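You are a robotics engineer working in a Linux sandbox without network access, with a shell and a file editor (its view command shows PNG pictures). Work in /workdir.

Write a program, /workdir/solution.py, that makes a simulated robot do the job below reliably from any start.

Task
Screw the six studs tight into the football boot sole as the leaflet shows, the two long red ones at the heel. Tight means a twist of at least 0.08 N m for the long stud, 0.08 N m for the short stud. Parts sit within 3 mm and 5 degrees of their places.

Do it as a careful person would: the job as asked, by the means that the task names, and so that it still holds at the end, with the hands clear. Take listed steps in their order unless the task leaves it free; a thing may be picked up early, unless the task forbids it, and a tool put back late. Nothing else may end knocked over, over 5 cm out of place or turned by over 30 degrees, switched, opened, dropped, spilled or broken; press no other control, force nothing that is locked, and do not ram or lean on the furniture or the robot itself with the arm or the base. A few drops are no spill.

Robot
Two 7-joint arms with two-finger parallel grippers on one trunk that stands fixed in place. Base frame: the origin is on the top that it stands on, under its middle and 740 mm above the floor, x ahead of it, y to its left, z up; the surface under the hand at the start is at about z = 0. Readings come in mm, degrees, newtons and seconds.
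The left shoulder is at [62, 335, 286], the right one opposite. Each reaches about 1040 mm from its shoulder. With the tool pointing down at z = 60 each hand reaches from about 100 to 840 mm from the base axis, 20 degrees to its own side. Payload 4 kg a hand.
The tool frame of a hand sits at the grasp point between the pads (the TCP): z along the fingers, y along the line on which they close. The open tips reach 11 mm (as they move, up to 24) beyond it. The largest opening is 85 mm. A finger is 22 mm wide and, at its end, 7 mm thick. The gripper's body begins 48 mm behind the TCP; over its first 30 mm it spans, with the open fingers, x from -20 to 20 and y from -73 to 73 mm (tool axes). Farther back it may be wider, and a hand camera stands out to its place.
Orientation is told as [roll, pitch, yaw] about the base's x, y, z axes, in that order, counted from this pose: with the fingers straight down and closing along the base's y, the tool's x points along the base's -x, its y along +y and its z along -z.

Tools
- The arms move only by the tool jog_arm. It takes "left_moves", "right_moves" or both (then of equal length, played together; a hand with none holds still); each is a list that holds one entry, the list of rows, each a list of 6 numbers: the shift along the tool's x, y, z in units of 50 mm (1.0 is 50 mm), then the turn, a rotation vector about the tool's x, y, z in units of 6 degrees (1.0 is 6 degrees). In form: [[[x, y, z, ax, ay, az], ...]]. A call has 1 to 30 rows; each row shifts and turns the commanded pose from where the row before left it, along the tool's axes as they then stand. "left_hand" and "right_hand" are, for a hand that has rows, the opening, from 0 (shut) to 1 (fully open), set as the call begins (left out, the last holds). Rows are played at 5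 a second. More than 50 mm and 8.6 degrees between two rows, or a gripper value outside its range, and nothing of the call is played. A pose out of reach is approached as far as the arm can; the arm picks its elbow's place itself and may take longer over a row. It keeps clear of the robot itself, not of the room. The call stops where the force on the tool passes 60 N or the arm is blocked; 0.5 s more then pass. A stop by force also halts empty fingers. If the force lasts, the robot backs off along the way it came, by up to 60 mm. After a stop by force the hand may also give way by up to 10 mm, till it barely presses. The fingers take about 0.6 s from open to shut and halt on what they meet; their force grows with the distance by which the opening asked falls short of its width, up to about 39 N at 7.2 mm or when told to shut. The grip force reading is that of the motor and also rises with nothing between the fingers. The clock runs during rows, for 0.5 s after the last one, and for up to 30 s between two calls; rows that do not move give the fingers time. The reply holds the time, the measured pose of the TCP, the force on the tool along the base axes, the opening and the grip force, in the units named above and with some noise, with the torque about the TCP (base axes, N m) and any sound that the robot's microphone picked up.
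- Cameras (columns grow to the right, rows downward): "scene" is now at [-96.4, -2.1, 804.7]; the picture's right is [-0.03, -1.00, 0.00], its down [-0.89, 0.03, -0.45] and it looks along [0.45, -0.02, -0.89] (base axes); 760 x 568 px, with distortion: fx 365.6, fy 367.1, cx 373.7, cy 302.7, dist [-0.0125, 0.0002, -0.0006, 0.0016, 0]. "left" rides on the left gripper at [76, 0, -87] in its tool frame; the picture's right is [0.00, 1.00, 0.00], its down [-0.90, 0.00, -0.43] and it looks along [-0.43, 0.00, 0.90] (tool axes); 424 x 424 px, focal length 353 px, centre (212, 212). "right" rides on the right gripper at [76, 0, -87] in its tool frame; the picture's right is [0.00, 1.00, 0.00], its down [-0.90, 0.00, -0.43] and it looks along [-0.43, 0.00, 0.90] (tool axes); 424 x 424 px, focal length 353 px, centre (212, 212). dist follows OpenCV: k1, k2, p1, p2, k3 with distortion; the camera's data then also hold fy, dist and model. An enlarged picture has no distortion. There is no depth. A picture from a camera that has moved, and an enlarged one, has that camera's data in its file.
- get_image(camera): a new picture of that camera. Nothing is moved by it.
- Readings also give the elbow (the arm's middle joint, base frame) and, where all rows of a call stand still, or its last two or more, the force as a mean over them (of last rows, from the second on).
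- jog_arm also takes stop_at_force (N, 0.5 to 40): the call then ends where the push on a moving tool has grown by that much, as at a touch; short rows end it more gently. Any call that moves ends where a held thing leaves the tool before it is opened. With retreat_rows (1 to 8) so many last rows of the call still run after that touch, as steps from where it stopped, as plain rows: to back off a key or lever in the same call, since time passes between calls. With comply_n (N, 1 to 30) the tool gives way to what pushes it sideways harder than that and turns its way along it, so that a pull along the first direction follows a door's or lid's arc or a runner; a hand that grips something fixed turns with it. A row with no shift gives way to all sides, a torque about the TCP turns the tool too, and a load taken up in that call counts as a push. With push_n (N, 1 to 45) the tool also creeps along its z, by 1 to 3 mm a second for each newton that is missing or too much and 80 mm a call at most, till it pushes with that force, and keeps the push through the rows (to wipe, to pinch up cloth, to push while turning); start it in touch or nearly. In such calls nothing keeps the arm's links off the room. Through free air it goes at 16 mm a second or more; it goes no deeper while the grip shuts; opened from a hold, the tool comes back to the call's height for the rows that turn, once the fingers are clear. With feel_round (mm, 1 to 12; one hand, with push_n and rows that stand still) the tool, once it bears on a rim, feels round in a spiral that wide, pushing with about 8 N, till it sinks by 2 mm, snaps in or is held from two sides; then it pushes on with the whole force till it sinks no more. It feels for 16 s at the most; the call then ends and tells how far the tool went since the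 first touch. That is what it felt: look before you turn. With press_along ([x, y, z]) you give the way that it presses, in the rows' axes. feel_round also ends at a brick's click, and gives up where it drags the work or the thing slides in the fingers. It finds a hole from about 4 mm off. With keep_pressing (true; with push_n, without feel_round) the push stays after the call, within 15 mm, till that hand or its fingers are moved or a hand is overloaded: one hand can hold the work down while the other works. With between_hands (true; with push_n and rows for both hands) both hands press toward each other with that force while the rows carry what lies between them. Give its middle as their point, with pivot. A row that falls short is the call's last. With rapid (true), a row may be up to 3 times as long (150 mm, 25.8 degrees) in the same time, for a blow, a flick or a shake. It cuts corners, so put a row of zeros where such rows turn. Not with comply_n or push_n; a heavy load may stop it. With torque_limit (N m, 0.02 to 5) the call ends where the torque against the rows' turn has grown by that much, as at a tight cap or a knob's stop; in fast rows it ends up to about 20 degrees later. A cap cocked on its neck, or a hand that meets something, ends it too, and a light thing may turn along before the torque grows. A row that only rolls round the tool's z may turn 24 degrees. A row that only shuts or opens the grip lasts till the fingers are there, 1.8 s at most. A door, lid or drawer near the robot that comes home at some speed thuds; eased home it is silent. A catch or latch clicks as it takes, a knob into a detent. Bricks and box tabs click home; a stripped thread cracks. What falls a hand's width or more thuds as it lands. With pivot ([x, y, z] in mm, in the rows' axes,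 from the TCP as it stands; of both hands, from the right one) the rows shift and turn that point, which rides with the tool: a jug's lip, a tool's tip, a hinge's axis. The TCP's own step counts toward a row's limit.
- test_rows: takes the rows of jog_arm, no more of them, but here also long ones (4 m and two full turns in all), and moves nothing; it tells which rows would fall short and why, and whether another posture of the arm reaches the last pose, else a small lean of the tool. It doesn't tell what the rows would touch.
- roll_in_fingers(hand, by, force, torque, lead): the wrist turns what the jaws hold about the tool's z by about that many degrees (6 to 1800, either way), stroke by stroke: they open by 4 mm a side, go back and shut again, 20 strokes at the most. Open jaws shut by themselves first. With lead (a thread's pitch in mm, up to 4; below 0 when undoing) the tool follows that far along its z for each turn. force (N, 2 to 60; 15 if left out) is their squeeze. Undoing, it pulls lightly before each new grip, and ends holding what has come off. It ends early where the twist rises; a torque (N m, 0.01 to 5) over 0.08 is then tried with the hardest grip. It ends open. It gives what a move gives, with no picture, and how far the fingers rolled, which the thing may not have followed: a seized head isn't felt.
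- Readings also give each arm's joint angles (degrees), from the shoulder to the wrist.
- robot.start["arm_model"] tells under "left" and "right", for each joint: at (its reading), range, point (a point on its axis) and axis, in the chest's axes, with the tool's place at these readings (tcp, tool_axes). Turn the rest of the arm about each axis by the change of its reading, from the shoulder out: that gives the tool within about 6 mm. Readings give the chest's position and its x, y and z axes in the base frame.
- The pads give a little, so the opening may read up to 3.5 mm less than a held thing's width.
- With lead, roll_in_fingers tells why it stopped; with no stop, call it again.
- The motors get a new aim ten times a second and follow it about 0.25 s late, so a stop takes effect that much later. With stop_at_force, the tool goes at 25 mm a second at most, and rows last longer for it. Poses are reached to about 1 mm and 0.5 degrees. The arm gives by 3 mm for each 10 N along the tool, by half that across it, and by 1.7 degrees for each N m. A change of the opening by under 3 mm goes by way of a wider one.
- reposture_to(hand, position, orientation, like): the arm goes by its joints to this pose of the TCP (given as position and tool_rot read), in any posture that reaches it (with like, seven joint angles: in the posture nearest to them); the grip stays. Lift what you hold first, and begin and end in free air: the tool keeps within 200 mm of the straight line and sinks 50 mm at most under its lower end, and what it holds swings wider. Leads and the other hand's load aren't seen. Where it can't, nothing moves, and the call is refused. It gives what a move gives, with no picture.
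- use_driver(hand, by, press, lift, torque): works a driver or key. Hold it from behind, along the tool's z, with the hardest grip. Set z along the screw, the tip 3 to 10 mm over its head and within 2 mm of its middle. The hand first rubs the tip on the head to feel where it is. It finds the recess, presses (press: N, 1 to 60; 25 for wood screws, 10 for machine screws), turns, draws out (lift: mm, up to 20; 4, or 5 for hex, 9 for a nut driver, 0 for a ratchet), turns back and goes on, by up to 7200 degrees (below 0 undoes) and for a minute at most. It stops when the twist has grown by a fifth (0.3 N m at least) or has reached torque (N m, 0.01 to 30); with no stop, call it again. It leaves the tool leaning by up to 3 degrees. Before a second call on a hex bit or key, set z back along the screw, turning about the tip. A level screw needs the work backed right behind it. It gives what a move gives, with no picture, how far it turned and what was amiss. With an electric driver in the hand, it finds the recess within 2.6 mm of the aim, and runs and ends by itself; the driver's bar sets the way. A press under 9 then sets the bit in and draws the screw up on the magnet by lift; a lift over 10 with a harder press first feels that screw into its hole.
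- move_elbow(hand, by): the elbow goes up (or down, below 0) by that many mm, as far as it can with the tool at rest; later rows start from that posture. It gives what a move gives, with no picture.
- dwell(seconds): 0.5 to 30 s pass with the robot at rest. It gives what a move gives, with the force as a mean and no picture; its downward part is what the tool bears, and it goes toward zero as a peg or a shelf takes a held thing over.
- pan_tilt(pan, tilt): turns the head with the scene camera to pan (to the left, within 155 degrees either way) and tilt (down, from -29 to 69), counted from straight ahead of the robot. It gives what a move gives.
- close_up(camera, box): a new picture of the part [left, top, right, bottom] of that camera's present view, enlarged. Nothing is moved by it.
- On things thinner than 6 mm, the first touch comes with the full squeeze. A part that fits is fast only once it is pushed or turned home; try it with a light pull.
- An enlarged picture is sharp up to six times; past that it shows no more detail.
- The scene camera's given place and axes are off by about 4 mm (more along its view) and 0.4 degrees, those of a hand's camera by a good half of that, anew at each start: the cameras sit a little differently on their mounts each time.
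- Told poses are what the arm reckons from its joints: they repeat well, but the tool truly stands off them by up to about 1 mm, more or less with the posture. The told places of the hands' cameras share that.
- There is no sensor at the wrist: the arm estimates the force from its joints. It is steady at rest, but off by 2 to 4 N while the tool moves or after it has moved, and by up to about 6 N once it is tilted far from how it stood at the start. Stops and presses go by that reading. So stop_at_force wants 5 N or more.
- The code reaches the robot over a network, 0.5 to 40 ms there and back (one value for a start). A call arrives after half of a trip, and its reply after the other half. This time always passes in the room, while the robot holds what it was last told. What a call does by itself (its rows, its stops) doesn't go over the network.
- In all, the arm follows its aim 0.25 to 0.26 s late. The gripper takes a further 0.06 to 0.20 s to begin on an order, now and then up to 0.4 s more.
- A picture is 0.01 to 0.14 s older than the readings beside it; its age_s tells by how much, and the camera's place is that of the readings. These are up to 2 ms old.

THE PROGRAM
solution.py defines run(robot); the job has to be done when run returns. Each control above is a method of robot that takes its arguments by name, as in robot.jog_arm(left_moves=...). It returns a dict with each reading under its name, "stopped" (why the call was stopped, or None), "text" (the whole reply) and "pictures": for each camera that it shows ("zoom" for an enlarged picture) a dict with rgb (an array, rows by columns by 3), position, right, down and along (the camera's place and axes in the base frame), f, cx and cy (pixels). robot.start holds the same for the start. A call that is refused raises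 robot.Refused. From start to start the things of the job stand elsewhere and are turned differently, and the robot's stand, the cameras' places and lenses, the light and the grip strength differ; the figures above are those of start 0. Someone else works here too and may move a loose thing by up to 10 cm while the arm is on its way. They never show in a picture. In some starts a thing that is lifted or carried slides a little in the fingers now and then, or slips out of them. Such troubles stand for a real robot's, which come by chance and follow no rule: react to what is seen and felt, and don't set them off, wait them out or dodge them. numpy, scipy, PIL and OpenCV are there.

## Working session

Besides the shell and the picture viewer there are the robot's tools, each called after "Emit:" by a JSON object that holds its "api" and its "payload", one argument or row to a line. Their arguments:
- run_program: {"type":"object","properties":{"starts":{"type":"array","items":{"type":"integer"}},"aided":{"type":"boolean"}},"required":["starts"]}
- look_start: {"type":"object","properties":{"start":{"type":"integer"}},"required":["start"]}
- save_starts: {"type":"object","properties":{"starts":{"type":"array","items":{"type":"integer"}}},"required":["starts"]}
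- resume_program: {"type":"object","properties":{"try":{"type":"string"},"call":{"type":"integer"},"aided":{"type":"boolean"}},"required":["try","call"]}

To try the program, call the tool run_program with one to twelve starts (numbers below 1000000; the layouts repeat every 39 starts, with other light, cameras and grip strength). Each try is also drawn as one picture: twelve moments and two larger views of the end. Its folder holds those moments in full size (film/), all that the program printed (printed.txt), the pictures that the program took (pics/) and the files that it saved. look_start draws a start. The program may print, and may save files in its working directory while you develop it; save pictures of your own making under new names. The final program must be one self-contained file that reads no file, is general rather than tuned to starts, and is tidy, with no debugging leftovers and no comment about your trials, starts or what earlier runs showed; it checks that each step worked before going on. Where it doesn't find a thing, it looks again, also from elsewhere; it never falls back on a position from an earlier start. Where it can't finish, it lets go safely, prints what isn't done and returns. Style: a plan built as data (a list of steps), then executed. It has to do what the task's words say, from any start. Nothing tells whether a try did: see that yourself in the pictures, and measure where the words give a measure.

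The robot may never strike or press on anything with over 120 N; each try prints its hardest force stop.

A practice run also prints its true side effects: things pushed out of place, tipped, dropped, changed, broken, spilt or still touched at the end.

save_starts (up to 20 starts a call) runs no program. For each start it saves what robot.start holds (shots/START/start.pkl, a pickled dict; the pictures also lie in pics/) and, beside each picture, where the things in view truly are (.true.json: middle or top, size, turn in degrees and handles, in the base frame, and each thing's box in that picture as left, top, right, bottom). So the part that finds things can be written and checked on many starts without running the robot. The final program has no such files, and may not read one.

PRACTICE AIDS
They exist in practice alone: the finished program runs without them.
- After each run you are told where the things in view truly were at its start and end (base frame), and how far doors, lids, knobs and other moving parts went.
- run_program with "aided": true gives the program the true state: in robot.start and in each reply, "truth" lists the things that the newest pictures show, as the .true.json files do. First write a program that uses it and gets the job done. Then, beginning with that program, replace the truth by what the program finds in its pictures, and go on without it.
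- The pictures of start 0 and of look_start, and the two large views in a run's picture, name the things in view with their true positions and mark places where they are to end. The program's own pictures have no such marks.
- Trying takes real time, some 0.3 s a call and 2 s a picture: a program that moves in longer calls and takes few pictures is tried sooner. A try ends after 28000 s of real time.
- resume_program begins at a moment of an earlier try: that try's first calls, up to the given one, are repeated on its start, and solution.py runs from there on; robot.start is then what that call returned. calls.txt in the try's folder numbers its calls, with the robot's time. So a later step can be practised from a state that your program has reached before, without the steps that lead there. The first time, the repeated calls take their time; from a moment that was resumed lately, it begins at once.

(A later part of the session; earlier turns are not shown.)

```bash
cd /workdir && cat src/h_body.py src/i_job.py
```

```text
# ---------------------------------------------------------------- the robot's controls

def jog_rows(at, poses, step):
    """The rows of jog_arm that lead from one pose through the others."""
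    rows = []
    for pose in poses:
        change = inverse(at) @ pose
        spin = Rotation.from_matrix(change[:3, :3]).as_rotvec(degrees=True)
        count = int(max(distance(change[:3, 3], 0) / step, distance(spin, 0) / 8)) + 1
        for i in range(count):
            done = Rotation.from_rotvec(spin * i / count, degrees=True).as_matrix()
            rows.append(np.r_[change[:3, 3] @ done / count / 50, spin / count / 6].tolist())
        at = pose
    return rows


class Body:
    """Moves and pictures in terms of poses."""

    def __init__(self, robot):
        self.robot, self.readings = robot, robot.start
        self.arms = {hand: Arm(robot.start["arm_model"][hand], np.array(robot.start["chest position"]))
                     for hand in HANDS}
        self.pictures = robot.start["pictures"]
        self.camera_places = {hand: CAMERA_PLACE for hand in HANDS}

    def order(self, control, **arguments):
        try:
            reply = getattr(self.robot, control)(**arguments)
        except self.robot.Refused as refusal:
            raise Refusal(f"{control} was refused: {refusal}")
        if "left_position" in reply:
            self.readings = reply
        return reply

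    def tool(self, hand):
        rotation = Rotation.from_euler("xyz", self.readings[hand + "_tool_rot"], degrees=True).as_matrix()
        return frame(self.readings[hand + "_position"], rotation @ FINGERS_DOWN)

    def joints(self, hand):
        return np.array(self.readings[hand + "_joint angles"])

    def opening(self, hand):
        return self.readings[hand + "_grip_width"]

    def swing_to(self, hand, joints, halvings=4):
        """Move by the joints. A move that the arm refuses is made in two halves."""
        tool = self.arms[hand].chain(joints)[1]
        with warnings.catch_warnings():
            warnings.simplefilter("ignore")
            angles = Rotation.from_matrix(tool[:3, :3] @ FINGERS_DOWN).as_euler("xyz", degrees=True)
        try:
            reply = self.order("reposture_to", hand=hand, position=tool[:3, 3].tolist(), orientation=angles.tolist(),
                               like=joints.tolist())
        except Refusal:
            if not halvings:
                raise
            self.swing_to(hand, (self.joints(hand) + joints) / 2, halvings - 1)
            return self.swing_to(hand, joints, halvings - 1)
        if reply["stopped"] or distance(self.tool(hand)[:3, 3], tool[:3, 3]) > 15:
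            raise Trouble(f"the {hand} arm did not arrive: {reply['stopped']}")

    def jog(self, hand, *poses, step=15.0, guard=None):
        """Move the tool through poses, in steps of at most that many mm, and let it settle at the last one."""
        for way in (poses, poses[-1:]):
            rows = jog_rows(self.tool(hand), way, step) + [[0.0] * 6] * 2
            limits = {"stop_at_force": guard} if guard else {}
            for first in range(0, len(rows), 30):
                reply = self.order("jog_arm", **{hand + "_moves": [rows[first:first + 30]]}, **limits)
                if reply["stopped"]:
                    raise Trouble(f"the {hand} hand was stopped: {reply['stopped']}")
            miss = inverse(self.tool(hand)) @ poses[-1]
            if distance(miss[:3, 3], 0) < 4 and np.trace(miss[:3, :3]) > 2.995:
                return
        raise Trouble(f"the {hand} hand fell short")

    def set_opening(self, hand, opening):
        self.order("jog_arm", **{hand + "_moves": [[[0.0] * 6] * 4], hand + "_hand": opening / FULL_OPENING})
        return self.opening(hand)

    def enlarge(self, name, camera, point, half):
        """An enlarged picture of a point's surroundings, or of the whole view if no point is given."""
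        box = [0, 0, *camera.size]
        if point is not None:
            reach = np.minimum(max(half * camera.scale(point) / camera.size[1], 1 / 12), 0.5) * camera.size
            middle = np.clip(camera.project(point), reach, camera.size - reach)
            box = [*(middle - reach), *(middle + reach)]
        return self.order("close_up", camera=name, box=[int(value) for value in box])["pictures"]["zoom"]

    def camera(self, name, eye, axes):
        lens = self.pictures[name]
        return Camera(eye, axes, lens["f"], (lens["cx"], lens["cy"]), lens["rgb"].shape[1::-1])

    def hand_camera(self, hand):
        tool = self.tool(hand)
        return self.camera(hand, carry(tool, [self.camera_places[hand]])[0], CAMERA_AXES @ tool[:3, :3].T)

    def look(self, hand, point=None, half=24.0):
        camera = self.hand_camera(hand)
        return View(self.enlarge(hand, camera, point, half), camera.eye)

    def look_from_head(self, point=None, half=290.0):
        lens = self.pictures["scene"]
        camera = self.camera("scene", lens["position"], [lens[name] for name in ("right", "down", "along")])
        picture = self.enlarge("scene", camera, point, half)
        return View(picture, picture["position"])

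    def turn_head(self, pan, tilt):
        self.order("pan_tilt", pan=pan, tilt=tilt)
        self.pictures = {**self.pictures, **self.order("get_image", camera="scene")["pictures"]}

    def finger_solids(self, hand):
        return hand_solids(self.tool(hand), self.opening(hand))

    def calibrate(self, hand):
        """Find where the hand's camera really sits from how the open pads show in its picture."""
        tool = self.tool(hand)
        view = self.look(hand, carry(tool, [(0, 0, 0)])[0], 56)
        guesses = [shifted(tool, depth * view.axes[2]) for depth in range(-10, 11, 2)]
        score, seen = view.locate(PADS_SHAPE, guesses, 8, (3, 3, 3, 0.01, 0.01, 0.01), normal=view.axes[2])
        if score > 0.6:
            self.camera_places[hand] = self.camera_places[hand] - (inverse(tool) @ seen)[:3, 3]
        return score > 0.6


# ---------------------------------------------------------------- the job

@dataclass
class Load:
    """A stud in a hand, with its pose in the tool's frame."""
    hand: str
    kind: str
    pose: np.ndarray


class Job:
    def __init__(self, robot):
        self.body, self.room = Body(robot), Room()
        self.planner = Planner(self.body.arms, self.room, self.body.joints)
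        self.load, self.stroke = None, None
        self.calibrated, self.tight, self.explored = set(), set(), []

    # Moving about.

    def holds(self, hand):
        return self.load is not None and self.load.hand == hand

    def free_hands(self):
        return [self.load.hand] if self.load else HANDS

    def check_grip(self):
        if self.load and self.body.opening(self.load.hand) < 3:
            self.load = None
            raise Trouble("the stud slipped out of the fingers")

    def rise(self, hand, way):
        if way > 4:
            self.body.jog(hand, shifted(self.body.tool(hand), way * UP))

    def travel(self, hand, joints):
        """Go up to the travel height and on to a posture."""
        self.rise(hand, way_up(self.body.tool(hand)))
        for leg in self.planner.route(hand, joints, self.holds(hand)):
            self.body.swing_to(hand, leg)
            self.check_grip()

    def park(self, hand):
        if not is_parked(self.body.joints(hand)):
            self.travel(hand, PARKED)

    def start(self, stroke):
        if not np.isfinite(stroke.cost):
            raise Trouble("no hand can get there")
        self.stroke = stroke
        self.park(HANDS[stroke.hand == "left"])
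        self.travel(stroke.hand, stroke.joints)

    def hover(self, stroke):
        self.start(stroke)
        self.body.jog(stroke.hand, hovering(stroke.tool), guard=12)

    def lower(self, hand, tool):
        """Line up above a pose, then come down on it."""
        above = shifted(tool, UP * (self.body.tool(hand) - tool)[2, 3])
        self.body.jog(hand, above, shifted(tool, 8 * UP), guard=12)
        self.body.jog(hand, tool, step=4, guard=12)

    # Looking.

    def learn_room(self):
        for tilt in (66, 60, 69):
            self.body.turn_head(0, tilt)
            view = self.body.look_from_head()
            table_score, table = find_table(view)
            leaflet_score, leaflet = find_leaflet(view, table[:3, 3])
            if min(table_score, leaflet_score) > 0.3:
                self.room.corner, self.room.leaflet = table[:3, 3], leaflet
                return
        raise Trouble("the table and the leaflet do not show")

    def calibrate(self, hand):
        """Calibrate a hand's camera; if the pads do not stand out, try against other backgrounds."""
        if self.body.opening(hand) < FULL_OPENING - 2:
            self.body.set_opening(hand, FULL_OPENING)
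        for roll in (0, 60, -60, None):
            if self.body.calibrate(hand):
                self.calibrated.add(hand)
                return
            if roll is not None:
                self.travel(hand, PARKED + roll * np.eye(7)[6])
                self.body.order("dwell", seconds=0.5)
        raise Trouble(f"the {hand} camera does not show the fingers")

    def arm_solids(self):
        return [box.solid() for hand in HANDS for box in self.planner.arm_boxes(hand, self.body.joints(hand))]

    def support_solids(self):
        return [box.solid() for box in self.room.supports()[1:]]

    def survey(self):
        """Look over the whole table from the head, and with a hand's camera for what is then still missing."""
        room, blockers = self.room, self.arm_solids()
        self.learn_room()
        views = [self.body.look_from_head(np.array([260, room.corner[1] - across, 0])) for across in (280, 600, 920)]
        score, sole = max((find_sole(view, room) for view in views), key=lambda fit: fit[0])
        room.sole = sole if score > 0.4 else None
        room.boards = [board for board in room.boards if hidden(board[None, :3, 3], views[0].eye, blockers)[0]]
        room.studs = [stud for stud in room.studs if hidden(stud.middle[None], views[0].eye, blockers)[0]]
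        self.explored = []
        for view in views:
            self.note_boards(view)
        while (room.sole is None or len(room.boards) < 2) and self.explore(everywhere=room.sole is None):
            pass
        if room.sole is None:
            raise Trouble("the sole does not show")
        for view in views:
            self.note_spots(view, blockers)
        while self.studs_missing() and self.explore(everywhere=False):
            pass

    def studs_missing(self):
        kinds = [stud.kind for stud in self.room.studs + [self.load] if stud] + list(self.room.seated.values())
        return kinds.count("long") < 2 or kinds.count("short") < 4

    def note_boards(self, view):
        for _, pose in find_boards(view, self.room):
            self.room.boards = [old for old in self.room.boards if distance(old[:3, 3], pose[:3, 3]) > 150] + [pose]

    def note_spots(self, view, blockers):
        for spot in find_spots(view, self.room, blockers):
            if all(distance(spot.middle, stud.middle) > (16 if stud.measured else 24) for stud in self.room.studs):
                self.room.studs.append(spot)

    def explore(self, everywhere):
        """Inspect one more part of the table, first those that the head cannot see. False if none is left."""
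        room, eye = self.room, self.body.pictures["scene"]["position"]
        blockers = [box.solid() for box in room.screens()[2:] + room.sole_boxes()] + self.arm_solids()
        places = flat_poses(np.arange(-30, room.corner[0] - 40, 50), room.corner[1] - np.arange(50, 1170, 50))[:, :3, 3]
        places = places[gaps(places + 30 * UP, room.screens() + self.planner.columns(), 20) > 15]
        worth = np.where(hidden(places + 10 * UP, eye, blockers) & (places[:, 0] > 50), 1.0, 0.05 * everywhere)
        for seen in self.explored:
            worth *= distance(places, seen) > 120
        if not worth.any():
            return False
        place = places[np.argmax((distance(places[:, None], places) < 110) @ worth * (worth > 0))]
        self.explored.append(place)
        stroke = cheapest(self.planner.viewpoint(hand, place, 340) for hand in self.free_hands())
        if np.isfinite(stroke.cost):
            self.inspect(stroke)
        return True

    def inspect(self, stroke):
        """Look down from a viewpoint with a hand's camera, and note what shows there."""
        room = self.room
        self.start(stroke)
        self.body.order("dwell", seconds=0.5)
        view = self.body.look(stroke.hand)
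        self.note_boards(view)
        score, sole = find_sole(view, room)
        if score > 0.45:
            room.sole = sole
        if room.sole is None:
            return
        blockers = self.body.finger_solids(stroke.hand) + [box.solid() for box in self.planner.columns()]
        screens = blockers + [box.solid() for box in room.sole_boxes()]
        room.studs = [stud for stud in room.studs
                      if not view.shows(stud.middle, 25) or hidden(stud.middle[None], view.eye, screens)[0]]
        self.note_spots(view, blockers)

    def examine(self, spot):
        """Go to a spot and measure the studs round it. Returns those of its kind, nearest first."""
        room = self.room
        stroke = cheapest(self.planner.viewpoint(hand, spot.middle, 250) for hand in HANDS)
        room.studs.remove(spot)
        self.inspect(stroke)
        if all(distance(spot.middle, other.middle) > 22 for other in room.studs):
            room.studs.append(spot)
        found, blockers = [], self.body.finger_solids(stroke.hand) + self.support_solids()
        for near in [other for other in room.studs if distance(other.middle, spot.middle) < 55]:
            room.studs.remove(near)
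            score, stud = measure_loose(self.body.look(stroke.hand, near.middle, 26), room, near, blockers)
            if score > 0.42 and all(distance(stud.middle, other.middle) > 10 for other in room.studs):
                socket = room.socket_under(stud.pose)
                if socket:
                    room.seated[socket] = stud.kind
                else:
                    room.studs.append(stud)
                    found.append(stud)
        if not found:
            self.planner.failed.append(stroke)
        return sorted((stud for stud in found if stud.kind == spot.kind), key=lambda s: distance(s.middle, spot.middle))

    def find_stud(self, kind):
        """A loose stud of that kind, freshly measured; None if one turns out to stand in a socket."""
        surveyed, seated = False, len(self.room.seated)
        for _ in range(60):
            spots = [stud for stud in self.room.studs if stud.kind == kind]
            if spots:
                found = self.examine(spots[0])
                if len(self.room.seated) > seated:
                    return None
                if found:
                    return found[0]
            elif not surveyed:
                self.take_stock()
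                surveyed = True
            elif not self.explore(everywhere=True):
                break
        raise Trouble(f"no loose {kind} stud is to be found")

    def measure(self, hand, kind, guesses, reach, blockers=(), normal=UP):
        """The pose of a stud near the guesses, or None."""
        view = self.body.look(hand, Stud(kind, guesses[0]).middle)
        score, pose = view.locate(STUD_SHAPES[kind], guesses, reach, (3, 3, 3, 10, 10, 10),
                                  self.body.finger_solids(hand) + list(blockers), normal)
        return pose if score > 0.42 else None

    def measure_load(self):
        """See how the stud now sits between the fingers. True if it has not slid since the last look."""
        self.check_grip()
        load, tool = self.load, self.body.tool(self.load.hand)
        stud, sight = Stud(load.kind, tool @ load.pose), self.body.hand_camera(load.hand).axes[2]
        for slants, reach in (((0, -15, 15, -30, 30), 6), (range(0, 360, 15), 14)):
            turns = Rotation.from_rotvec(np.outer(slants, tool[:3, 1]), degrees=True).as_matrix()
            guesses = [swung(stud.pose, stud.middle, slant) @ frame(rotation=turn(2, spin))
                       for slant in turns for spin in range(0, 60, 15)]
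            pose = self.measure(load.hand, load.kind, guesses, reach, normal=sight)
            if pose is not None:
                load.pose = inverse(tool) @ pose
                return distance(pose[:3, 3], stud.pose[:3, 3]) < 2 and angle_between(pose[:3, 2], stud.pose[:3, 2]) < 4
        raise Trouble("the stud does not show between the fingers")

    def measure_socket(self, hand, socket):
        """Look at an empty socket past the held stud, and correct the sole's place by it."""
        expected, tool = self.room.socket(socket), self.body.tool(hand)
        blockers = [placed(tool @ self.load.pose, solid) for solid in STUD_SHAPES[self.load.kind].solids]
        blockers += self.body.finger_solids(hand)
        view = self.body.look(hand, expected, 28)
        score, pose = view.locate(SOCKET_SHAPE, [frame(expected)], 16, (3, 3, 3, 0.01, 0.01, 0.01), blockers)
        if score < 0.55 or abs(pose[2, 3] - SOCKET_HEIGHT) > 6:
            raise Trouble(f"the socket '{socket}' is not where it was")
        place = slid_to_height(pose, view.eye, pose[:3, 3], (pose[2, 3] + SOCKET_HEIGHT) / 2)[:3, 3]
        self.room.sole = shifted(self.room.sole, (place - expected) * [1, 1, 0])
        if not is_socket(self.body.look(hand), self.room, socket, blockers):
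            raise Trouble(f"another socket lies where '{socket}' was")
        return place

    def measure_seated(self, hand, socket):
        """The pose of the stud that stands in a socket, or None."""
        place = self.room.socket(socket)
        pose = self.measure(hand, self.room.seated[socket], frame(place + 2.5 * UP, turn(2, np.arange(0, 60, 10))), 12)
        if pose is None or angle_between(pose[:3, 2], UP) > 8 or not -4 < pose[2, 3] - place[2] < 8:
            return None
        self.room.sole = shifted(self.room.sole, (pose[:3, 3] - place) * [1, 1, 0])
        return frame(pose[:3, 3], onto(pose[:3, 2], UP) @ pose[:3, :3])

    # Handling.

    def pick(self, stud, stroke):
        hand = stroke.hand
        self.hover(stroke)
        pose = self.measure(hand, stud.kind, [stud.pose], 6, self.support_solids())
        if pose is None or angle_between(pose[:3, 2], stud.pose[:3, 2]) > 10:
            raise Trouble("the stud is not where it was")
        seen = Stud(stud.kind, pose).middle
        pose = slid_to_height(pose, self.body.hand_camera(hand).eye, seen, (seen[2] + stud.middle[2]) / 2)
        self.lower(hand, shifted(stroke.tool, Stud(stud.kind, pose).middle - stud.middle))
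        width = self.body.set_opening(hand, 0)
        if not 11 < width < 21:
            raise Trouble(f"the fingers shut to {width} mm, not on a stud")
        self.room.studs.remove(stud)
        self.load = Load(hand, stud.kind, inverse(self.body.tool(hand)) @ pose)
        self.rise(hand, HOVER + 15)
        self.measure_load()

    def nudge(self, stud):
        """Push a stud that no grasp can reach into the open."""
        stroke = cheapest(self.planner.nudging(hand, stud) for hand in HANDS)
        self.hover(stroke)
        self.lower(stroke.hand, stroke.tool)
        way = stroke.goal[:3, 3] - stud.pose[:3, 3]
        stud.pose, stud.measured = stroke.goal, False
        self.body.jog(stroke.hand, shifted(stroke.tool, way + 5 * unit(way)), shifted(stroke.tool, way), step=4, guard=10)

    def let_go(self, hand):
        self.load = None
        self.body.set_opening(hand, WORK_OPENING)
        self.rise(hand, HOVER)

    def hover_loaded(self, plan):
        """Carry the stud to the hover of the stroke that plan() gives, planning anew if it slides on the way."""
        for _ in range(4):
            stroke = plan()
            self.hover(stroke)
            if self.measure_load():
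                return stroke.goal
        raise Trouble("the stud keeps sliding in the fingers")

    def tool_for(self, goal):
        """The tool's pose that brings the held stud to the goal's place and axis with the least turn."""
        stud = self.body.tool(self.load.hand) @ self.load.pose
        return frame(goal[:3, 3], onto(stud[:3, 2], goal[:3, 2]) @ stud[:3, :3]) @ inverse(self.load.pose)

    def put_down(self, rests):
        load = self.load
        goal = self.hover_loaded(lambda: self.planner.laying(load.hand, load.pose, rests))
        self.lower(load.hand, self.tool_for(goal))
        self.room.studs.insert(0, Stud(load.kind, goal))
        self.let_go(load.hand)

    def set_in(self, socket):
        """Set the held stud on a socket and turn it until its thread holds it."""
        load, hand = self.load, self.load.hand
        self.hover_loaded(lambda: self.planner.seating(hand, load.pose, socket))
        goal = frame(self.measure_socket(hand, socket) + (THREAD_LENGTH - 0.7) * UP)
        self.lower(hand, shifted(self.tool_for(goal), 4 * UP))
        if not self.measure_load():
            raise Trouble("the stud slid in the fingers")
        tool = self.tool_for(goal)
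        self.body.jog(hand, shifted(tool, 2 * UP), shifted(tool, -UP), step=2, guard=20)
        self.room.seated[socket] = load.kind
        turning = [swung(shifted(tool, -UP), goal[:3, 3], turn(2, -angle)) for angle in np.linspace(0, CATCH_TURN, 7)]
        try:
            self.body.jog(hand, *turning, shifted(turning[-1], 0.7 * UP), step=2, guard=25)
        finally:
            self.let_go(hand)
        if self.measure_seated(hand, socket) is None:
            raise Trouble(f"the stud does not show in the socket '{socket}'")

    def roll(self, stroke):
        """Turn a seated stud, stroke by stroke, until the torque is reached and the stud gives no more."""
        hand, pivot = stroke.hand, stroke.goal[:3, 3]
        angle, total = 0.0, 0.0
        for _ in range(int(FULL_TURN / stroke.swing) + 8):
            reply = self.body.order("roll_in_fingers", hand=hand, by=stroke.swing - angle, torque=TORQUE,
                                    lead=THREAD_PITCH)
            if reply["stopped"] and "twist" not in reply["stopped"]:
                raise Trouble(f"the {hand} hand was stopped: {reply['stopped']}")
            if reply["stopped"] and reply["fingers rolled"] < 10:
                return
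            total += reply["fingers rolled"]
            reached = (heading(stroke.tool[:3, 0]) - heading(self.body.tool(hand)[:3, 0]) + 90) % 360 - 90
            angle = (reached + 10) % 60 - 10
            sunk = min(total / 360 * THREAD_PITCH, max(pivot[2] - SOCKET_HEIGHT, 0) + 0.5)
            self.body.jog(hand, *[swung(shifted(stroke.tool, -sunk * UP), pivot, turn(2, -back))
                                  for back in ((reached + angle) / 2, angle)])
            if np.abs(self.body.joints(hand) - stroke.joints)[[0, 2]].max() > 35:
                raise Trouble(f"the {hand} elbow has wandered")
        raise Trouble("the stud turns without coming tight")

    def take_stock(self):
        """Bring the arms out of the head's view, keeping hold of a held stud, and survey the table."""
        if self.load and self.body.opening(self.load.hand) < 3:
            self.load = None
        for hand in HANDS:
            if not self.holds(hand):
                self.body.set_opening(hand, WORK_OPENING)
                self.park(hand)
        if self.load:
            places = self.body.arms[self.load.hand].foot * [0, 1, 0] + np.outer((250, 320, 390), [1, 0, 0])
            self.start(cheapest(self.planner.viewpoint(self.load.hand, place, 270) for place in places))
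        self.survey()

    def recover(self):
        if self.stroke:
            self.planner.failed.append(self.stroke)
            self.stroke = None
        if len(self.calibrated) == len(HANDS):
            self.take_stock()

    # The steps of the plan, and how to tell that they are done.

    def prepare(self):
        self.learn_room()
        for hand in HANDS:
            if hand not in self.calibrated:
                self.calibrate(hand)
        self.take_stock()

    def is_prepared(self):
        return self.room.sole is not None

    def seat(self, kind, pair, _):
        """Bring a stud into an empty socket of the pair, or at least to where it can be grasped better."""
        planner, sockets = self.planner, self.room.sockets(pair, filled=False)
        if self.load is None:
            stud = self.find_stud(kind)
            if stud is None:
                return
            ways = [planner.direct(stud, sockets)]
            if ways[0][0] > 1.5 * AWKWARD:
                ways.append(planner.relayed(stud, planner.rests(kind, stud)))
            cost, pickup = min(ways, key=lambda way: way[0])
            if not np.isfinite(cost):
                return self.nudge(stud)
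            self.pick(stud, pickup)
        hand, held = self.load.hand, self.load.pose
        cost, socket = min((planner.seating(hand, held, name).cost, name) for name in sockets)
        if cost > AWKWARD:
            rests = planner.rests(kind)
            if planner.laying(hand, held, rests).cost < cost:
                return self.put_down(rests)
        self.set_in(socket)

    def is_seated(self, _, pair, count):
        return len(self.room.sockets(pair, filled=True)) >= count

    def tighten(self, _, pair, __):
        """Screw a seated stud of the pair down until it is tight."""
        socket = next(name for name in self.room.sockets(pair, filled=True) if name not in self.tight)
        for _ in range(2):
            expected = frame(self.room.socket(socket) + (THREAD_LENGTH - 1) * UP)
            stroke = cheapest(self.planner.rolling(hand, expected, socket) for hand in HANDS)
            self.hover(stroke)
            stud = self.measure_seated(stroke.hand, socket)
            if stud is not None:
                break
            self.recover()
        else:
            del self.room.seated[socket]
            raise Trouble(f"no stud stands in the socket '{socket}'")
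        stroke = self.planner.rolling(stroke.hand, stud, socket)
        self.hover(stroke)
        self.lower(stroke.hand, stroke.tool)
        self.roll(stroke)
        self.let_go(stroke.hand)
        stud = self.measure_seated(stroke.hand, socket)
        if stud is None or stud[2, 3] > SOCKET_HEIGHT + 2.5:
            raise Trouble(f"the stud in the socket '{socket}' is not down on its flange")
        self.tight.add(socket)

    def is_tight(self, _, pair, count):
        return sum(name in self.tight for name in self.room.sockets(pair, filled=True)) >= count

    def clear_hands(self):
        """Put down what is still held, and park both arms."""
        if self.load:
            self.put_down(self.planner.rests(self.load.kind))
        for hand in HANDS:
            self.body.set_opening(hand, WORK_OPENING)
            self.park(hand)

    def are_hands_clear(self):
        return self.load is None and all(is_parked(self.body.joints(hand)) for hand in HANDS)


# ---------------------------------------------------------------- the plan

@dataclass(eq=False)
class Step:
    text: str
    action: callable
    is_done: callable
    arguments: tuple = ()


def stud_steps(kind, pair, count):
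    name = f"{('first', 'second')[count - 1]} {pair} stud"
    return [Step(f"set in the {name}", Job.seat, Job.is_seated, (kind, pair, count)),
            Step(f"tighten the {name}", Job.tighten, Job.is_tight, (kind, pair, count))]


PLAN = [
    Step("find the sole and the studs", Job.prepare, Job.is_prepared),
    *stud_steps("long", "heel", 1), *stud_steps("long", "heel", 2),
    *stud_steps("short", "middle", 1), *stud_steps("short", "middle", 2),
    *stud_steps("short", "toe", 1), *stud_steps("short", "toe", 2),
    Step("clear the hands", Job.clear_hands, Job.are_hands_clear),
]


def execute(job, plan):
    """Work at the first step that is not done, until all are done or one has used up its tries."""
    tries, troubled = Counter(), False
    while step := next((step for step in plan if not step.is_done(job, *step.arguments)), None):
        tries[step] += 1
        if tries[step] > TRIES:
            return
        try:
            if troubled:
                job.recover()
            troubled = False
            step.action(job, *step.arguments)
        except Trouble as trouble:
            print(f"While trying to {step.text}: {trouble}.")
            troubled = True


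def run(robot):
    job = Job(robot)
    execute(job, PLAN)
    if job.room.corner is not None:
        execute(job, PLAN[-1:])
    undone = [step.text for step in PLAN if not step.is_done(job, *step.arguments)]
    print("Not done: " + "; ".join(undone) + "." if undone else "All six studs are tight.")
```

```bash
cd /workdir && cat src/c_shapes.py src/d_view.py src/e_room.py
```

```text
# ---------------------------------------------------------------- edge models of the parts

def ring(radius, z, count):
    """Edge points (place and direction) along a circle."""
    c, s, _ = turn(2, np.arange(count) * 360 / count)[:, :, 0].T
    return np.column_stack([radius * c, radius * s, np.full(count, z), -s, c, 0 * c])


def line(start, end, count):
    start, end = np.array(start, float), np.array(end, float)
    share = (np.arange(count)[:, None] + 0.5) / count
    return np.hstack([start + share * (end - start), np.tile(unit(end - start), (count, 1))])


def outline(corners, step):
    """Edge points round a closed polygon."""
    return np.vstack([line(a, b, int(distance(a, b) / step) + 1) for a, b in zip(corners, np.roll(corners, -1, 0))])


def rectangle(middle, half, z, step):
    return outline([[*(np.multiply(half, signs) + middle), z] for signs in ((1, 1), (-1, 1), (-1, -1), (1, -1))], step)


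def prism(radius_below, radius_above, bottom, top, sides):
    """A convex solid as rows of planes: normal . point <= offset."""
    slope = (radius_below - radius_above) / (top - bottom)
    c, s, _ = turn(2, (np.arange(sides) + 0.5) * 360 / sides)[:, :, 0].T
    walls = np.column_stack([c, s, np.full(sides, slope), np.full(sides, radius_below + slope * bottom)])
    return np.vstack([walls / np.hypot(1, slope), [0, 0, 1, top], [0, 0, -1, -bottom]])


def block(low, high):
    return np.column_stack([np.vstack([np.eye(3), -np.eye(3)]), np.r_[high, -np.array(low, float)]])


def placed(pose, solid):
    normals = solid[:, :3] @ pose[:3, :3].T
    return np.column_stack([normals, solid[:, 3] + normals @ pose[:3, 3]])


def hidden(points, eye, solids):
    """Which points lie behind one of the solids, seen from the eye."""
    result = np.zeros(len(points), bool)
    for solid in solids:
        rate = (eye - points) @ solid[:, :3].T + 1e-9
        share = (solid[:, 3] - 0.12 - points @ solid[:, :3].T) / rate
        result |= np.where(rate < 0, share, 0).max(1).clip(0) < np.where(rate > 0, share, 1).min(1).clip(None, 1)
    return result


@dataclass
class Shape:
    edges: np.ndarray
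    solids: list = field(default_factory=list)

    def seen(self, pose, eye, blockers=()):
        """The edge points that show from the eye, in the shape's own frame."""
        solids = [placed(pose, solid) for solid in self.solids] + list(blockers)
        return self.edges[~hidden(carry(pose, self.edges[:, :3]), eye, solids)]


def stud_shape(top):
    corners = CORNER_RADIUS * turn(2, np.arange(7) * 60)[:, :2, 0]
    edges = [ring(FLANGE_RADIUS, 0, 48), ring(FLANGE_RADIUS, 1.25, 48), ring(7.25, top, 24), ring(6.2, top + 2.2, 30),
             ring(THREAD_RADIUS, 1 - THREAD_LENGTH, 12)]
    for a, b in zip(corners, corners[1:]):
        edges += [line([*a, FLANGE_TOP], [*a, top], int(top / 1.5)), line([*a, top], [*b, top], 6),
                  line([*a, FLANGE_TOP], [*b, FLANGE_TOP], 6)]
    solids = [prism(FLANGE_RADIUS, FLANGE_RADIUS, 0, 1.25, 24), prism(FLANGE_RADIUS, 8.3, 1.25, FLANGE_TOP, 24),
              prism(FLAT_RADIUS, FLAT_RADIUS, 1.25, top, 6), prism(7.25, 6.2, top, top + 2.2, 24),
              prism(6.2, 2.5, top + 2.2, top + DOME_HEIGHT, 24),
              prism(THREAD_RADIUS, THREAD_RADIUS, 1 - THREAD_LENGTH, 0, 12)]
    return Shape(np.vstack(edges), solids)


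def socket_shape():
    edges = [ring(10.78, 0, 48), ring(10.78, -1.45, 48), ring(4.97, 0, 36), ring(3.78, 0, 24)]
    return Shape(np.vstack(edges), [prism(10.78, 10.78, -3, 0, 24)])


def board_shape():
    edges = [rectangle((0, 0), BOARD_HALF, BOARD_HEIGHT, 12)]
    return Shape(np.vstack(edges + [rectangle(place, HOLDER_HALF, HOLDER_HEIGHT, 7) for place in HOLDERS]))


def sole_shape():
    rings = [ring(10.85, SOCKET_HEIGHT, 10) + [x, y, 0, 0, 0, 0] for x, y in SOCKETS.values()]
    return Shape(np.vstack(rings + [outline([(x, y, SOLE_HEIGHT) for x, y in SOLE_OUTLINE], 10)]))


def leaflet_shape():
    foot, top = (0, LEAFLET_HALF, 0), (LEAFLET_LEAN, LEAFLET_HALF, LEAFLET_HEIGHT)
    return Shape(outline(np.array([foot, top, top, foot]) * [[1, 1, 1], [1, 1, 1], [1, -1, 1], [1, -1, 1]], 15))


def open_pads_shape():
    """The outline of the open pads as their own camera sees it."""
    edges, near, far, tip = [], 8.6, -10.8, fingertip(FULL_OPENING)
    for inner, outer in np.outer((-1, 1), (FULL_OPENING / 2, FULL_OPENING / 2 + 8.4)):
        edges += [line([near, inner, tip], [near, outer, tip], 8), line([near, inner, tip], [far, inner, tip], 12),
                  line([far, inner, tip], [far, inner, tip - 30], 12),
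                  line([near, outer, tip], [near, outer, tip - 20], 10)]
    return Shape(np.vstack(edges))


def hand_solids(tool, opening):
    """What the hand hides from its own camera: pads, finger links and the gripper's body."""
    tip, inner, half = fingertip(opening) + 0.3, opening / 2 - 0.3, PAD_HALF_WIDTH + 0.3
    finger = [block((-half, inner, -90), (half, inner + 8.8, tip)),
              block((-half - 3, inner + 4, -90), (half + 3, inner + 22, tip - 24)),
              block((-20, inner + 5, -90), (20, 70, tip - 45))]
    return [placed(tool @ frame(rotation=turn(2, side)), solid) for side in (0, 180)
            for solid in finger + [block((-22, 0, -90), (22, 70, -48))]]


STUD_SHAPES = {kind: stud_shape(top) for kind, top in HEX_TOP.items()}
SOCKET_SHAPE, PADS_SHAPE = socket_shape(), open_pads_shape()
BOARD_SHAPE, SOLE_SHAPE, LEAFLET_SHAPE = board_shape(), sole_shape(), leaflet_shape()
TABLE_SHAPE = Shape(rectangle(-np.array(TABLE_SIZE) / 2, np.array(TABLE_SIZE) / 2, 0, 25))


def lowest_point(kind, pose):
    ends = [(0, 0, -THREAD_LENGTH), (0, 0, HEX_TOP[kind] + DOME_HEIGHT)]
    points = carry(pose, np.vstack([STUD_SHAPES[kind].edges[:, :3], ends]))
    return points[points[:, 2].argmin()]


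# ---------------------------------------------------------------- pictures

class Camera:
    """A pinhole camera in the base frame."""

    def __init__(self, eye, axes, focal, centre, size):
        self.eye, self.axes, self.focal = np.array(eye, float), np.array(axes, float), focal
        self.centre, self.size = np.array(centre) - 0.5, np.array(size)

    def project(self, points):
        local = (np.asarray(points) - self.eye) @ self.axes.T
        return self.centre + self.focal * local[..., :2] / np.maximum(local[..., 2:], 1)

    def shows(self, points, border=0):
        pixels = self.project(points)
        return ((pixels >= border) & (pixels <= self.size - 1 - border)).all(-1)

    def hit(self, pixel, point, normal=UP):
        """Where a pixel's ray meets the plane through the point."""
        ray = np.append((pixel - self.centre) / self.focal, 1) @ self.axes
        return self.eye + ray * ((point - self.eye) @ normal) / (ray @ normal)

    def scale(self, point):
        """Pixels per mm at a point."""
        return self.focal / max((point - self.eye) @ self.axes[2], 1)


class View(Camera):
    """An enlarged (and so undistorted) picture, with the means to lay edge models on it."""

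    def __init__(self, picture, eye):
        self.rgb = picture["rgb"]
        super().__init__(eye, [picture[name] for name in ("right", "down", "along")], picture["f"],
                         (picture["cx"], picture["cy"]), self.rgb.shape[1::-1])
        smooth = cv2.GaussianBlur(np.sqrt(self.rgb.astype(np.float32)), (0, 0), 1.1)
        self.slopes = [cv2.Sobel(smooth, -1, 1, 0) / 8, cv2.Sobel(smooth, -1, 0, 1) / 8]
        self.faint = 0.04 + 2.5 * float(np.median(np.linalg.norm(self.slopes[0], axis=-1)))

    def trace(self, edges, pose):
        """Pixels and picture normals of edge points."""
        pixels = self.project(carry(pose, edges[:, :3]))
        along = unit(self.project(carry(pose, edges[:, :3] + 0.01 * edges[:, 3:])) - pixels)
        return pixels, along[..., ::-1] * [1, -1]

    def nearest_edges(self, pixels, normals, reach):
        """For each pixel, the way along its normal to a picture edge, and how clear that edge is (0 to 1)."""
        steps = np.arange(-reach - 1, reach + 1.1, 0.5)
        places = (pixels[:, None] + steps[:, None] * normals[:, None]).astype(np.float32)
        dx, dy = (cv2.remap(slope, places, None, cv2.INTER_LINEAR) for slope in self.slopes)
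        nx, ny = normals.T[:, :, None, None]
        across = np.linalg.norm(dx * nx + dy * ny, axis=-1)
        sideways = np.linalg.norm(dx * ny - dy * nx, axis=-1)
        clear = across ** 2 / (across ** 2 + self.faint ** 2 + 4 * sideways ** 2)
        before, middle, after = across[:, :-2], across[:, 1:-1], across[:, 2:]
        peaks = (middle >= before) & (middle > after)
        merit = peaks * clear[:, 1:-1] * middle ** 0.25 * np.exp(-0.5 * (steps[1:-1] / reach) ** 2)
        best = np.arange(len(pixels)), merit.argmax(1)
        nudge = 0.25 * (before - after)[best] / np.minimum((before - 2 * middle + after)[best], -1e-6)
        return steps[1:-1][best[1]] + nudge.clip(-0.5, 0.5), (peaks * clear[:, 1:-1])[best]

    def refine(self, shape, guess, slack, reaches, blockers=()):
        """Fit a pose to the picture's edges. The slack gives the expected errors along and about the base axes.

        Returns the share of the shape's visible edges that the picture shows, and the pose.
        """
        def posed(change):
            return frame(guess[:3, 3] + change[:3],
                         Rotation.from_rotvec(change[3:], degrees=True).as_matrix() @ guess[:3, :3])

        change, stiffness = np.zeros(6), 1 / np.square(slack)
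        for reach in reaches:
            edges = shape.seen(posed(change), self.eye, blockers)
            edges = edges[self.shows(carry(posed(change), edges[:, :3]), 3)]
            if len(edges) < 20:
                return 0.0, guess
            pixels, normals = self.trace(edges, posed(change))
            gaps, clear = self.nearest_edges(pixels, normals, reach)
            moved = [self.project(carry(posed(change + 0.01 * e), edges[:, :3])) for e in np.eye(6)]
            rates = np.sum((moved - pixels) * normals, axis=-1).T / 0.01
            step = np.zeros(6)
            for tolerance in reach * np.array([0.6, 0.6, 0.3, 0.3]):
                weighted = rates.T * clear / (1 + ((gaps - rates @ step) / tolerance) ** 2)
                step = np.linalg.solve(weighted @ rates + np.diag(stiffness), weighted @ gaps - stiffness * change)
            change = change + step
        return float(np.mean(clear * np.exp(-((gaps - rates @ step) / 1.3) ** 2))), posed(change)

    def edge_maps(self, shrink):
        """Small, widened maps of the picture's edges, one for each of twelve directions."""
        dx, dy = self.slopes
        xx, xy, yy = (dx * dx).sum(-1), (dx * dy).sum(-1), (dy * dy).sum(-1)
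        wide = cv2.GaussianBlur(xx + yy, (0, 0), 3)
        maps = []
        for c, s, _ in turn(2, np.arange(12) * 15)[:, :, 0].astype(np.float32):
            across = c * c * xx + 2 * c * s * xy + s * s * yy
            clear = across / (across + 2 * self.faint ** 2 + 6 * (xx + yy - across) + 0.3 * wide)
            clear = cv2.dilate(clear, np.ones((shrink + 1 | 1,) * 2, np.uint8))
            maps.append(cv2.GaussianBlur(clear, (0, 0), 0.6 * shrink)[::shrink, ::shrink])
        return np.array(maps)

    def locate(self, shape, guesses, reach, slack, blockers=(), normal=UP, tries=6):
        """Slide each guess by up to reach in the plane with the normal, then refine the most promising ones."""
        scale = self.scale(guesses[0][:3, 3])
        shrink = max(1, round(scale / 2.5))
        span = int(reach * scale / shrink) + 1
        maps = np.pad(self.edge_maps(shrink), ((0, 0), (span, span), (span, span)))
        windows = np.lib.stride_tricks.sliding_window_view(maps, (2 * span + 1,) * 2, axis=(1, 2))
        found = []
        for guess in guesses:
            edges = shape.seen(guess, self.eye, blockers)
            edges = edges[self.shows(carry(guess, edges[:, :3]), shrink)]
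            if len(edges) < 20:
                continue
            pixels, normals = self.trace(edges, guess)
            columns, rows = np.round(pixels / shrink).astype(int).T
            match = windows[np.round(heading(normals) / 15).astype(int) % 12, rows, columns].mean(0)
            shift = (np.array(np.unravel_index(match.argmax(), match.shape))[::-1] - span) * shrink
            place = self.hit(self.project(guess[:3, 3]) + shift, guess[:3, 3], normal)
            found.append((match.max(), frame(place, guess[:3, :3])))
        found.sort(key=lambda entry: -entry[0])
        reaches = np.maximum(scale * np.array([0.9, 0.7, 0.5, 0.35, 0.25, 0.2]), 1.5)
        fits = [self.refine(shape, pose, slack, reaches, blockers) for _, pose in found[:tries]]
        return max(fits, key=lambda fit: fit[0], default=(0.0, guesses[0]))

    def search(self, shape, poses, step, slack, tries=4):
        """Like locate, for large shapes: try each of many poses that lie about a step apart."""
        scale = self.scale(poses[len(poses) // 2, :3, 3])
        shrink = max(1, round(0.4 * step * scale))
        maps = np.pad(self.edge_maps(shrink), ((0, 0), (1, 1), (1, 1)), constant_values=0.15)
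        matches = []
        for batch in np.array_split(poses, len(poses) // 1000 + 1):
            pixels, normals = self.trace(shape.edges, batch)
            cells = np.clip(np.round(pixels / shrink) + 1, 0, np.array(maps.shape[:0:-1]) - 1).astype(int)
            matches.extend(maps[np.round(heading(normals) / 15).astype(int) % 12, cells[..., 1], cells[..., 0]].mean(1))
        reaches = np.maximum(scale * step * np.array([0.8, 0.6, 0.4, 0.3, 0.2, 0.1]), 2.0)
        fits = [self.refine(shape, poses[i], slack, reaches) for i in np.argsort(matches)[::-1][:tries]]
        return max(fits, key=lambda fit: fit[0] * self.shows(carry(fit[1], shape.edges[:, :3])).mean())


# ---------------------------------------------------------------- what stands where

class Box:
    """A box with a rounded skin; every obstacle is made of these."""

    def __init__(self, pose, low, high, skin=0.0):
        self.pose, self.half, self.skin = pose @ frame(np.add(low, high) / 2), np.subtract(high, low) / 2, skin

    def gap(self, columns):
        back, half = inverse(self.pose).astype(np.float32), self.half[:, None].astype(np.float32)
        beyond = np.abs(back[:3, :3] @ columns + back[:3, 3:]) - half
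        return np.sqrt(np.square(beyond.clip(0)).sum(0)) + np.minimum(beyond.max(0), 0) - self.skin

    def solid(self):
        return placed(self.pose, block(-self.half - self.skin, self.half + self.skin))


def rod(start, end, radius):
    return Box(frame(start, onto(UP, end - start)), (0, 0, 0), (0, 0, distance(start, end)), radius)


def slab(top):
    """Everything below a height."""
    return Box(frame(), (-3000, -3000, -500), (3000, 3000, top))


def gaps(points, boxes, limit):
    """Each point's way to the nearest box, up to the limit."""
    columns = np.ascontiguousarray(points.reshape(-1, 3).T, np.float32)
    nearest = np.full(columns.shape[1], limit, np.float32)
    if len(nearest):
        low, high = columns.min(1), columns.max(1)
        for box in boxes:
            if box.gap((low + high)[:, None] / 2)[0] < distance(low, high) / 2 + limit:
                np.minimum(nearest, box.gap(columns), out=nearest)
    return nearest.reshape(points.shape[:-1])


@dataclass(eq=False)
class Stud:
    """A loose stud. Until it has been measured from close by, only its rough place is known."""
    kind: str
    pose: np.ndarray
    measured: bool = False

    @property
    def middle(self):
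        return self.pose[:3, 3] + self.pose[:3, 2] * (HEX_TOP[self.kind] / 2 - 1)

    def box(self):
        return Box(self.pose, (0, 0, 1), (0, 0, HEX_TOP[self.kind] - 4.5), FLANGE_RADIUS + (1 if self.measured else 8))


@dataclass
class Room:
    """The table (by its corner between the two walls) and the things on it."""
    corner: np.ndarray = None
    leaflet: np.ndarray = None
    sole: np.ndarray = None
    boards: list = field(default_factory=list)
    studs: list = field(default_factory=list)
    seated: dict = field(default_factory=dict)

    def socket(self, name):
        return carry(self.sole, [[*SOCKETS[name], SOCKET_HEIGHT]])[0]

    def sockets(self, pair, filled):
        return [name for name in SOCKETS if name.startswith(pair) and (name in self.seated) == filled]

    def socket_under(self, stud):
        """The empty socket in which a stud of that pose stands, if any."""
        upright = angle_between(stud[:3, 2], UP) < 8
        return next((name for name in self.sockets("", filled=False)
                     if upright and distance(stud[:3, 3], self.socket(name)) < 11), None)

    def holders(self):
        return [board @ frame([x, y, 0]) for board in self.boards for x, y in HOLDERS]

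    def inside_table(self, points):
        """The way from points to the table's nearest edge."""
        from_corner = self.corner[:2] - points[..., :2]
        return np.minimum(from_corner, TABLE_SIZE - from_corner).min(-1)

    def screens(self):
        """The leaflet with its stand, and the foot of the robot's mast; each hides a part of the table."""
        face = self.leaflet @ frame(rotation=turn(1, np.degrees(np.arctan2(LEAFLET_LEAN, LEAFLET_HEIGHT))))
        return [Box(face, (0, -LEAFLET_HALF, 0), (15, LEAFLET_HALF, np.hypot(LEAFLET_LEAN, LEAFLET_HEIGHT)), 12),
                Box(self.leaflet, (40, -LEAFLET_HALF, 0), (200, LEAFLET_HALF, 70), 12),
                rod(0 * UP, 45 * UP, 56), Box(frame(), (-115, -25, 75), (70, 25, 100), 10)]

    def furniture(self):
        """The screens, the two walls, the shelf past the table's right end, and the mast with the robot's head."""
        corner, far = frame(self.corner), 3000
        return self.screens() + [
            Box(corner, (0, -far, -far), (far, far, far), 10), Box(corner, (-far, 0, -far), (far, far, far), 10),
            Box(corner, (-500, -far, -far), (far, -TABLE_SIZE[1], far), 5),
            rod(100 * UP, np.array([-125, 0, 800]), 32), Box(frame(), (-150, -50, 740), (-70, 50, 850), 20)]

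    def sole_boxes(self):
        spans = [(-120, 120, -55, 55, 10), (-136, 136, -25, 30, SOLE_HEIGHT), (-128, 122, -36, 35, SOLE_HEIGHT),
                 (10, 108, -50, 50, SOLE_HEIGHT)]
        return [Box(self.sole, (x0, y0, 0), (x1, y1, top)) for x0, x1, y0, y1, top in spans if self.sole is not None]

    def supports(self):
        """What a stud can rest on."""
        (length, width), half = BOARD_HALF, HOLDER_HALF
        return ([slab(0)] + self.sole_boxes()
                + [Box(board, (-length, -width, 0), (length, width, BOARD_HEIGHT)) for board in self.boards]
                + [Box(holder, (-half, -half, 0), (half, half, HOLDER_HEIGHT)) for holder in self.holders()])

    def height(self, points):
        """The height of the highest support under each point."""
        heights = np.zeros(len(points))
        for box in self.supports()[1:]:
            over = (np.abs(carry(inverse(box.pose), points)[:, :2]) < box.half[:2]).all(1)
            heights = np.maximum(heights, over * (box.pose[2, 3] + box.half[2]))
        return heights

    def obstacles(self, but=None):
        """Everything but the given loose stud, or the stud in the given socket."""
        seated = [Stud(kind, frame(self.socket(name)), True) for name, kind in self.seated.items()
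                  if name != but and self.sole is not None]
        return self.furniture() + self.supports() + [stud.box() for stud in self.studs + seated if stud is not but]
```

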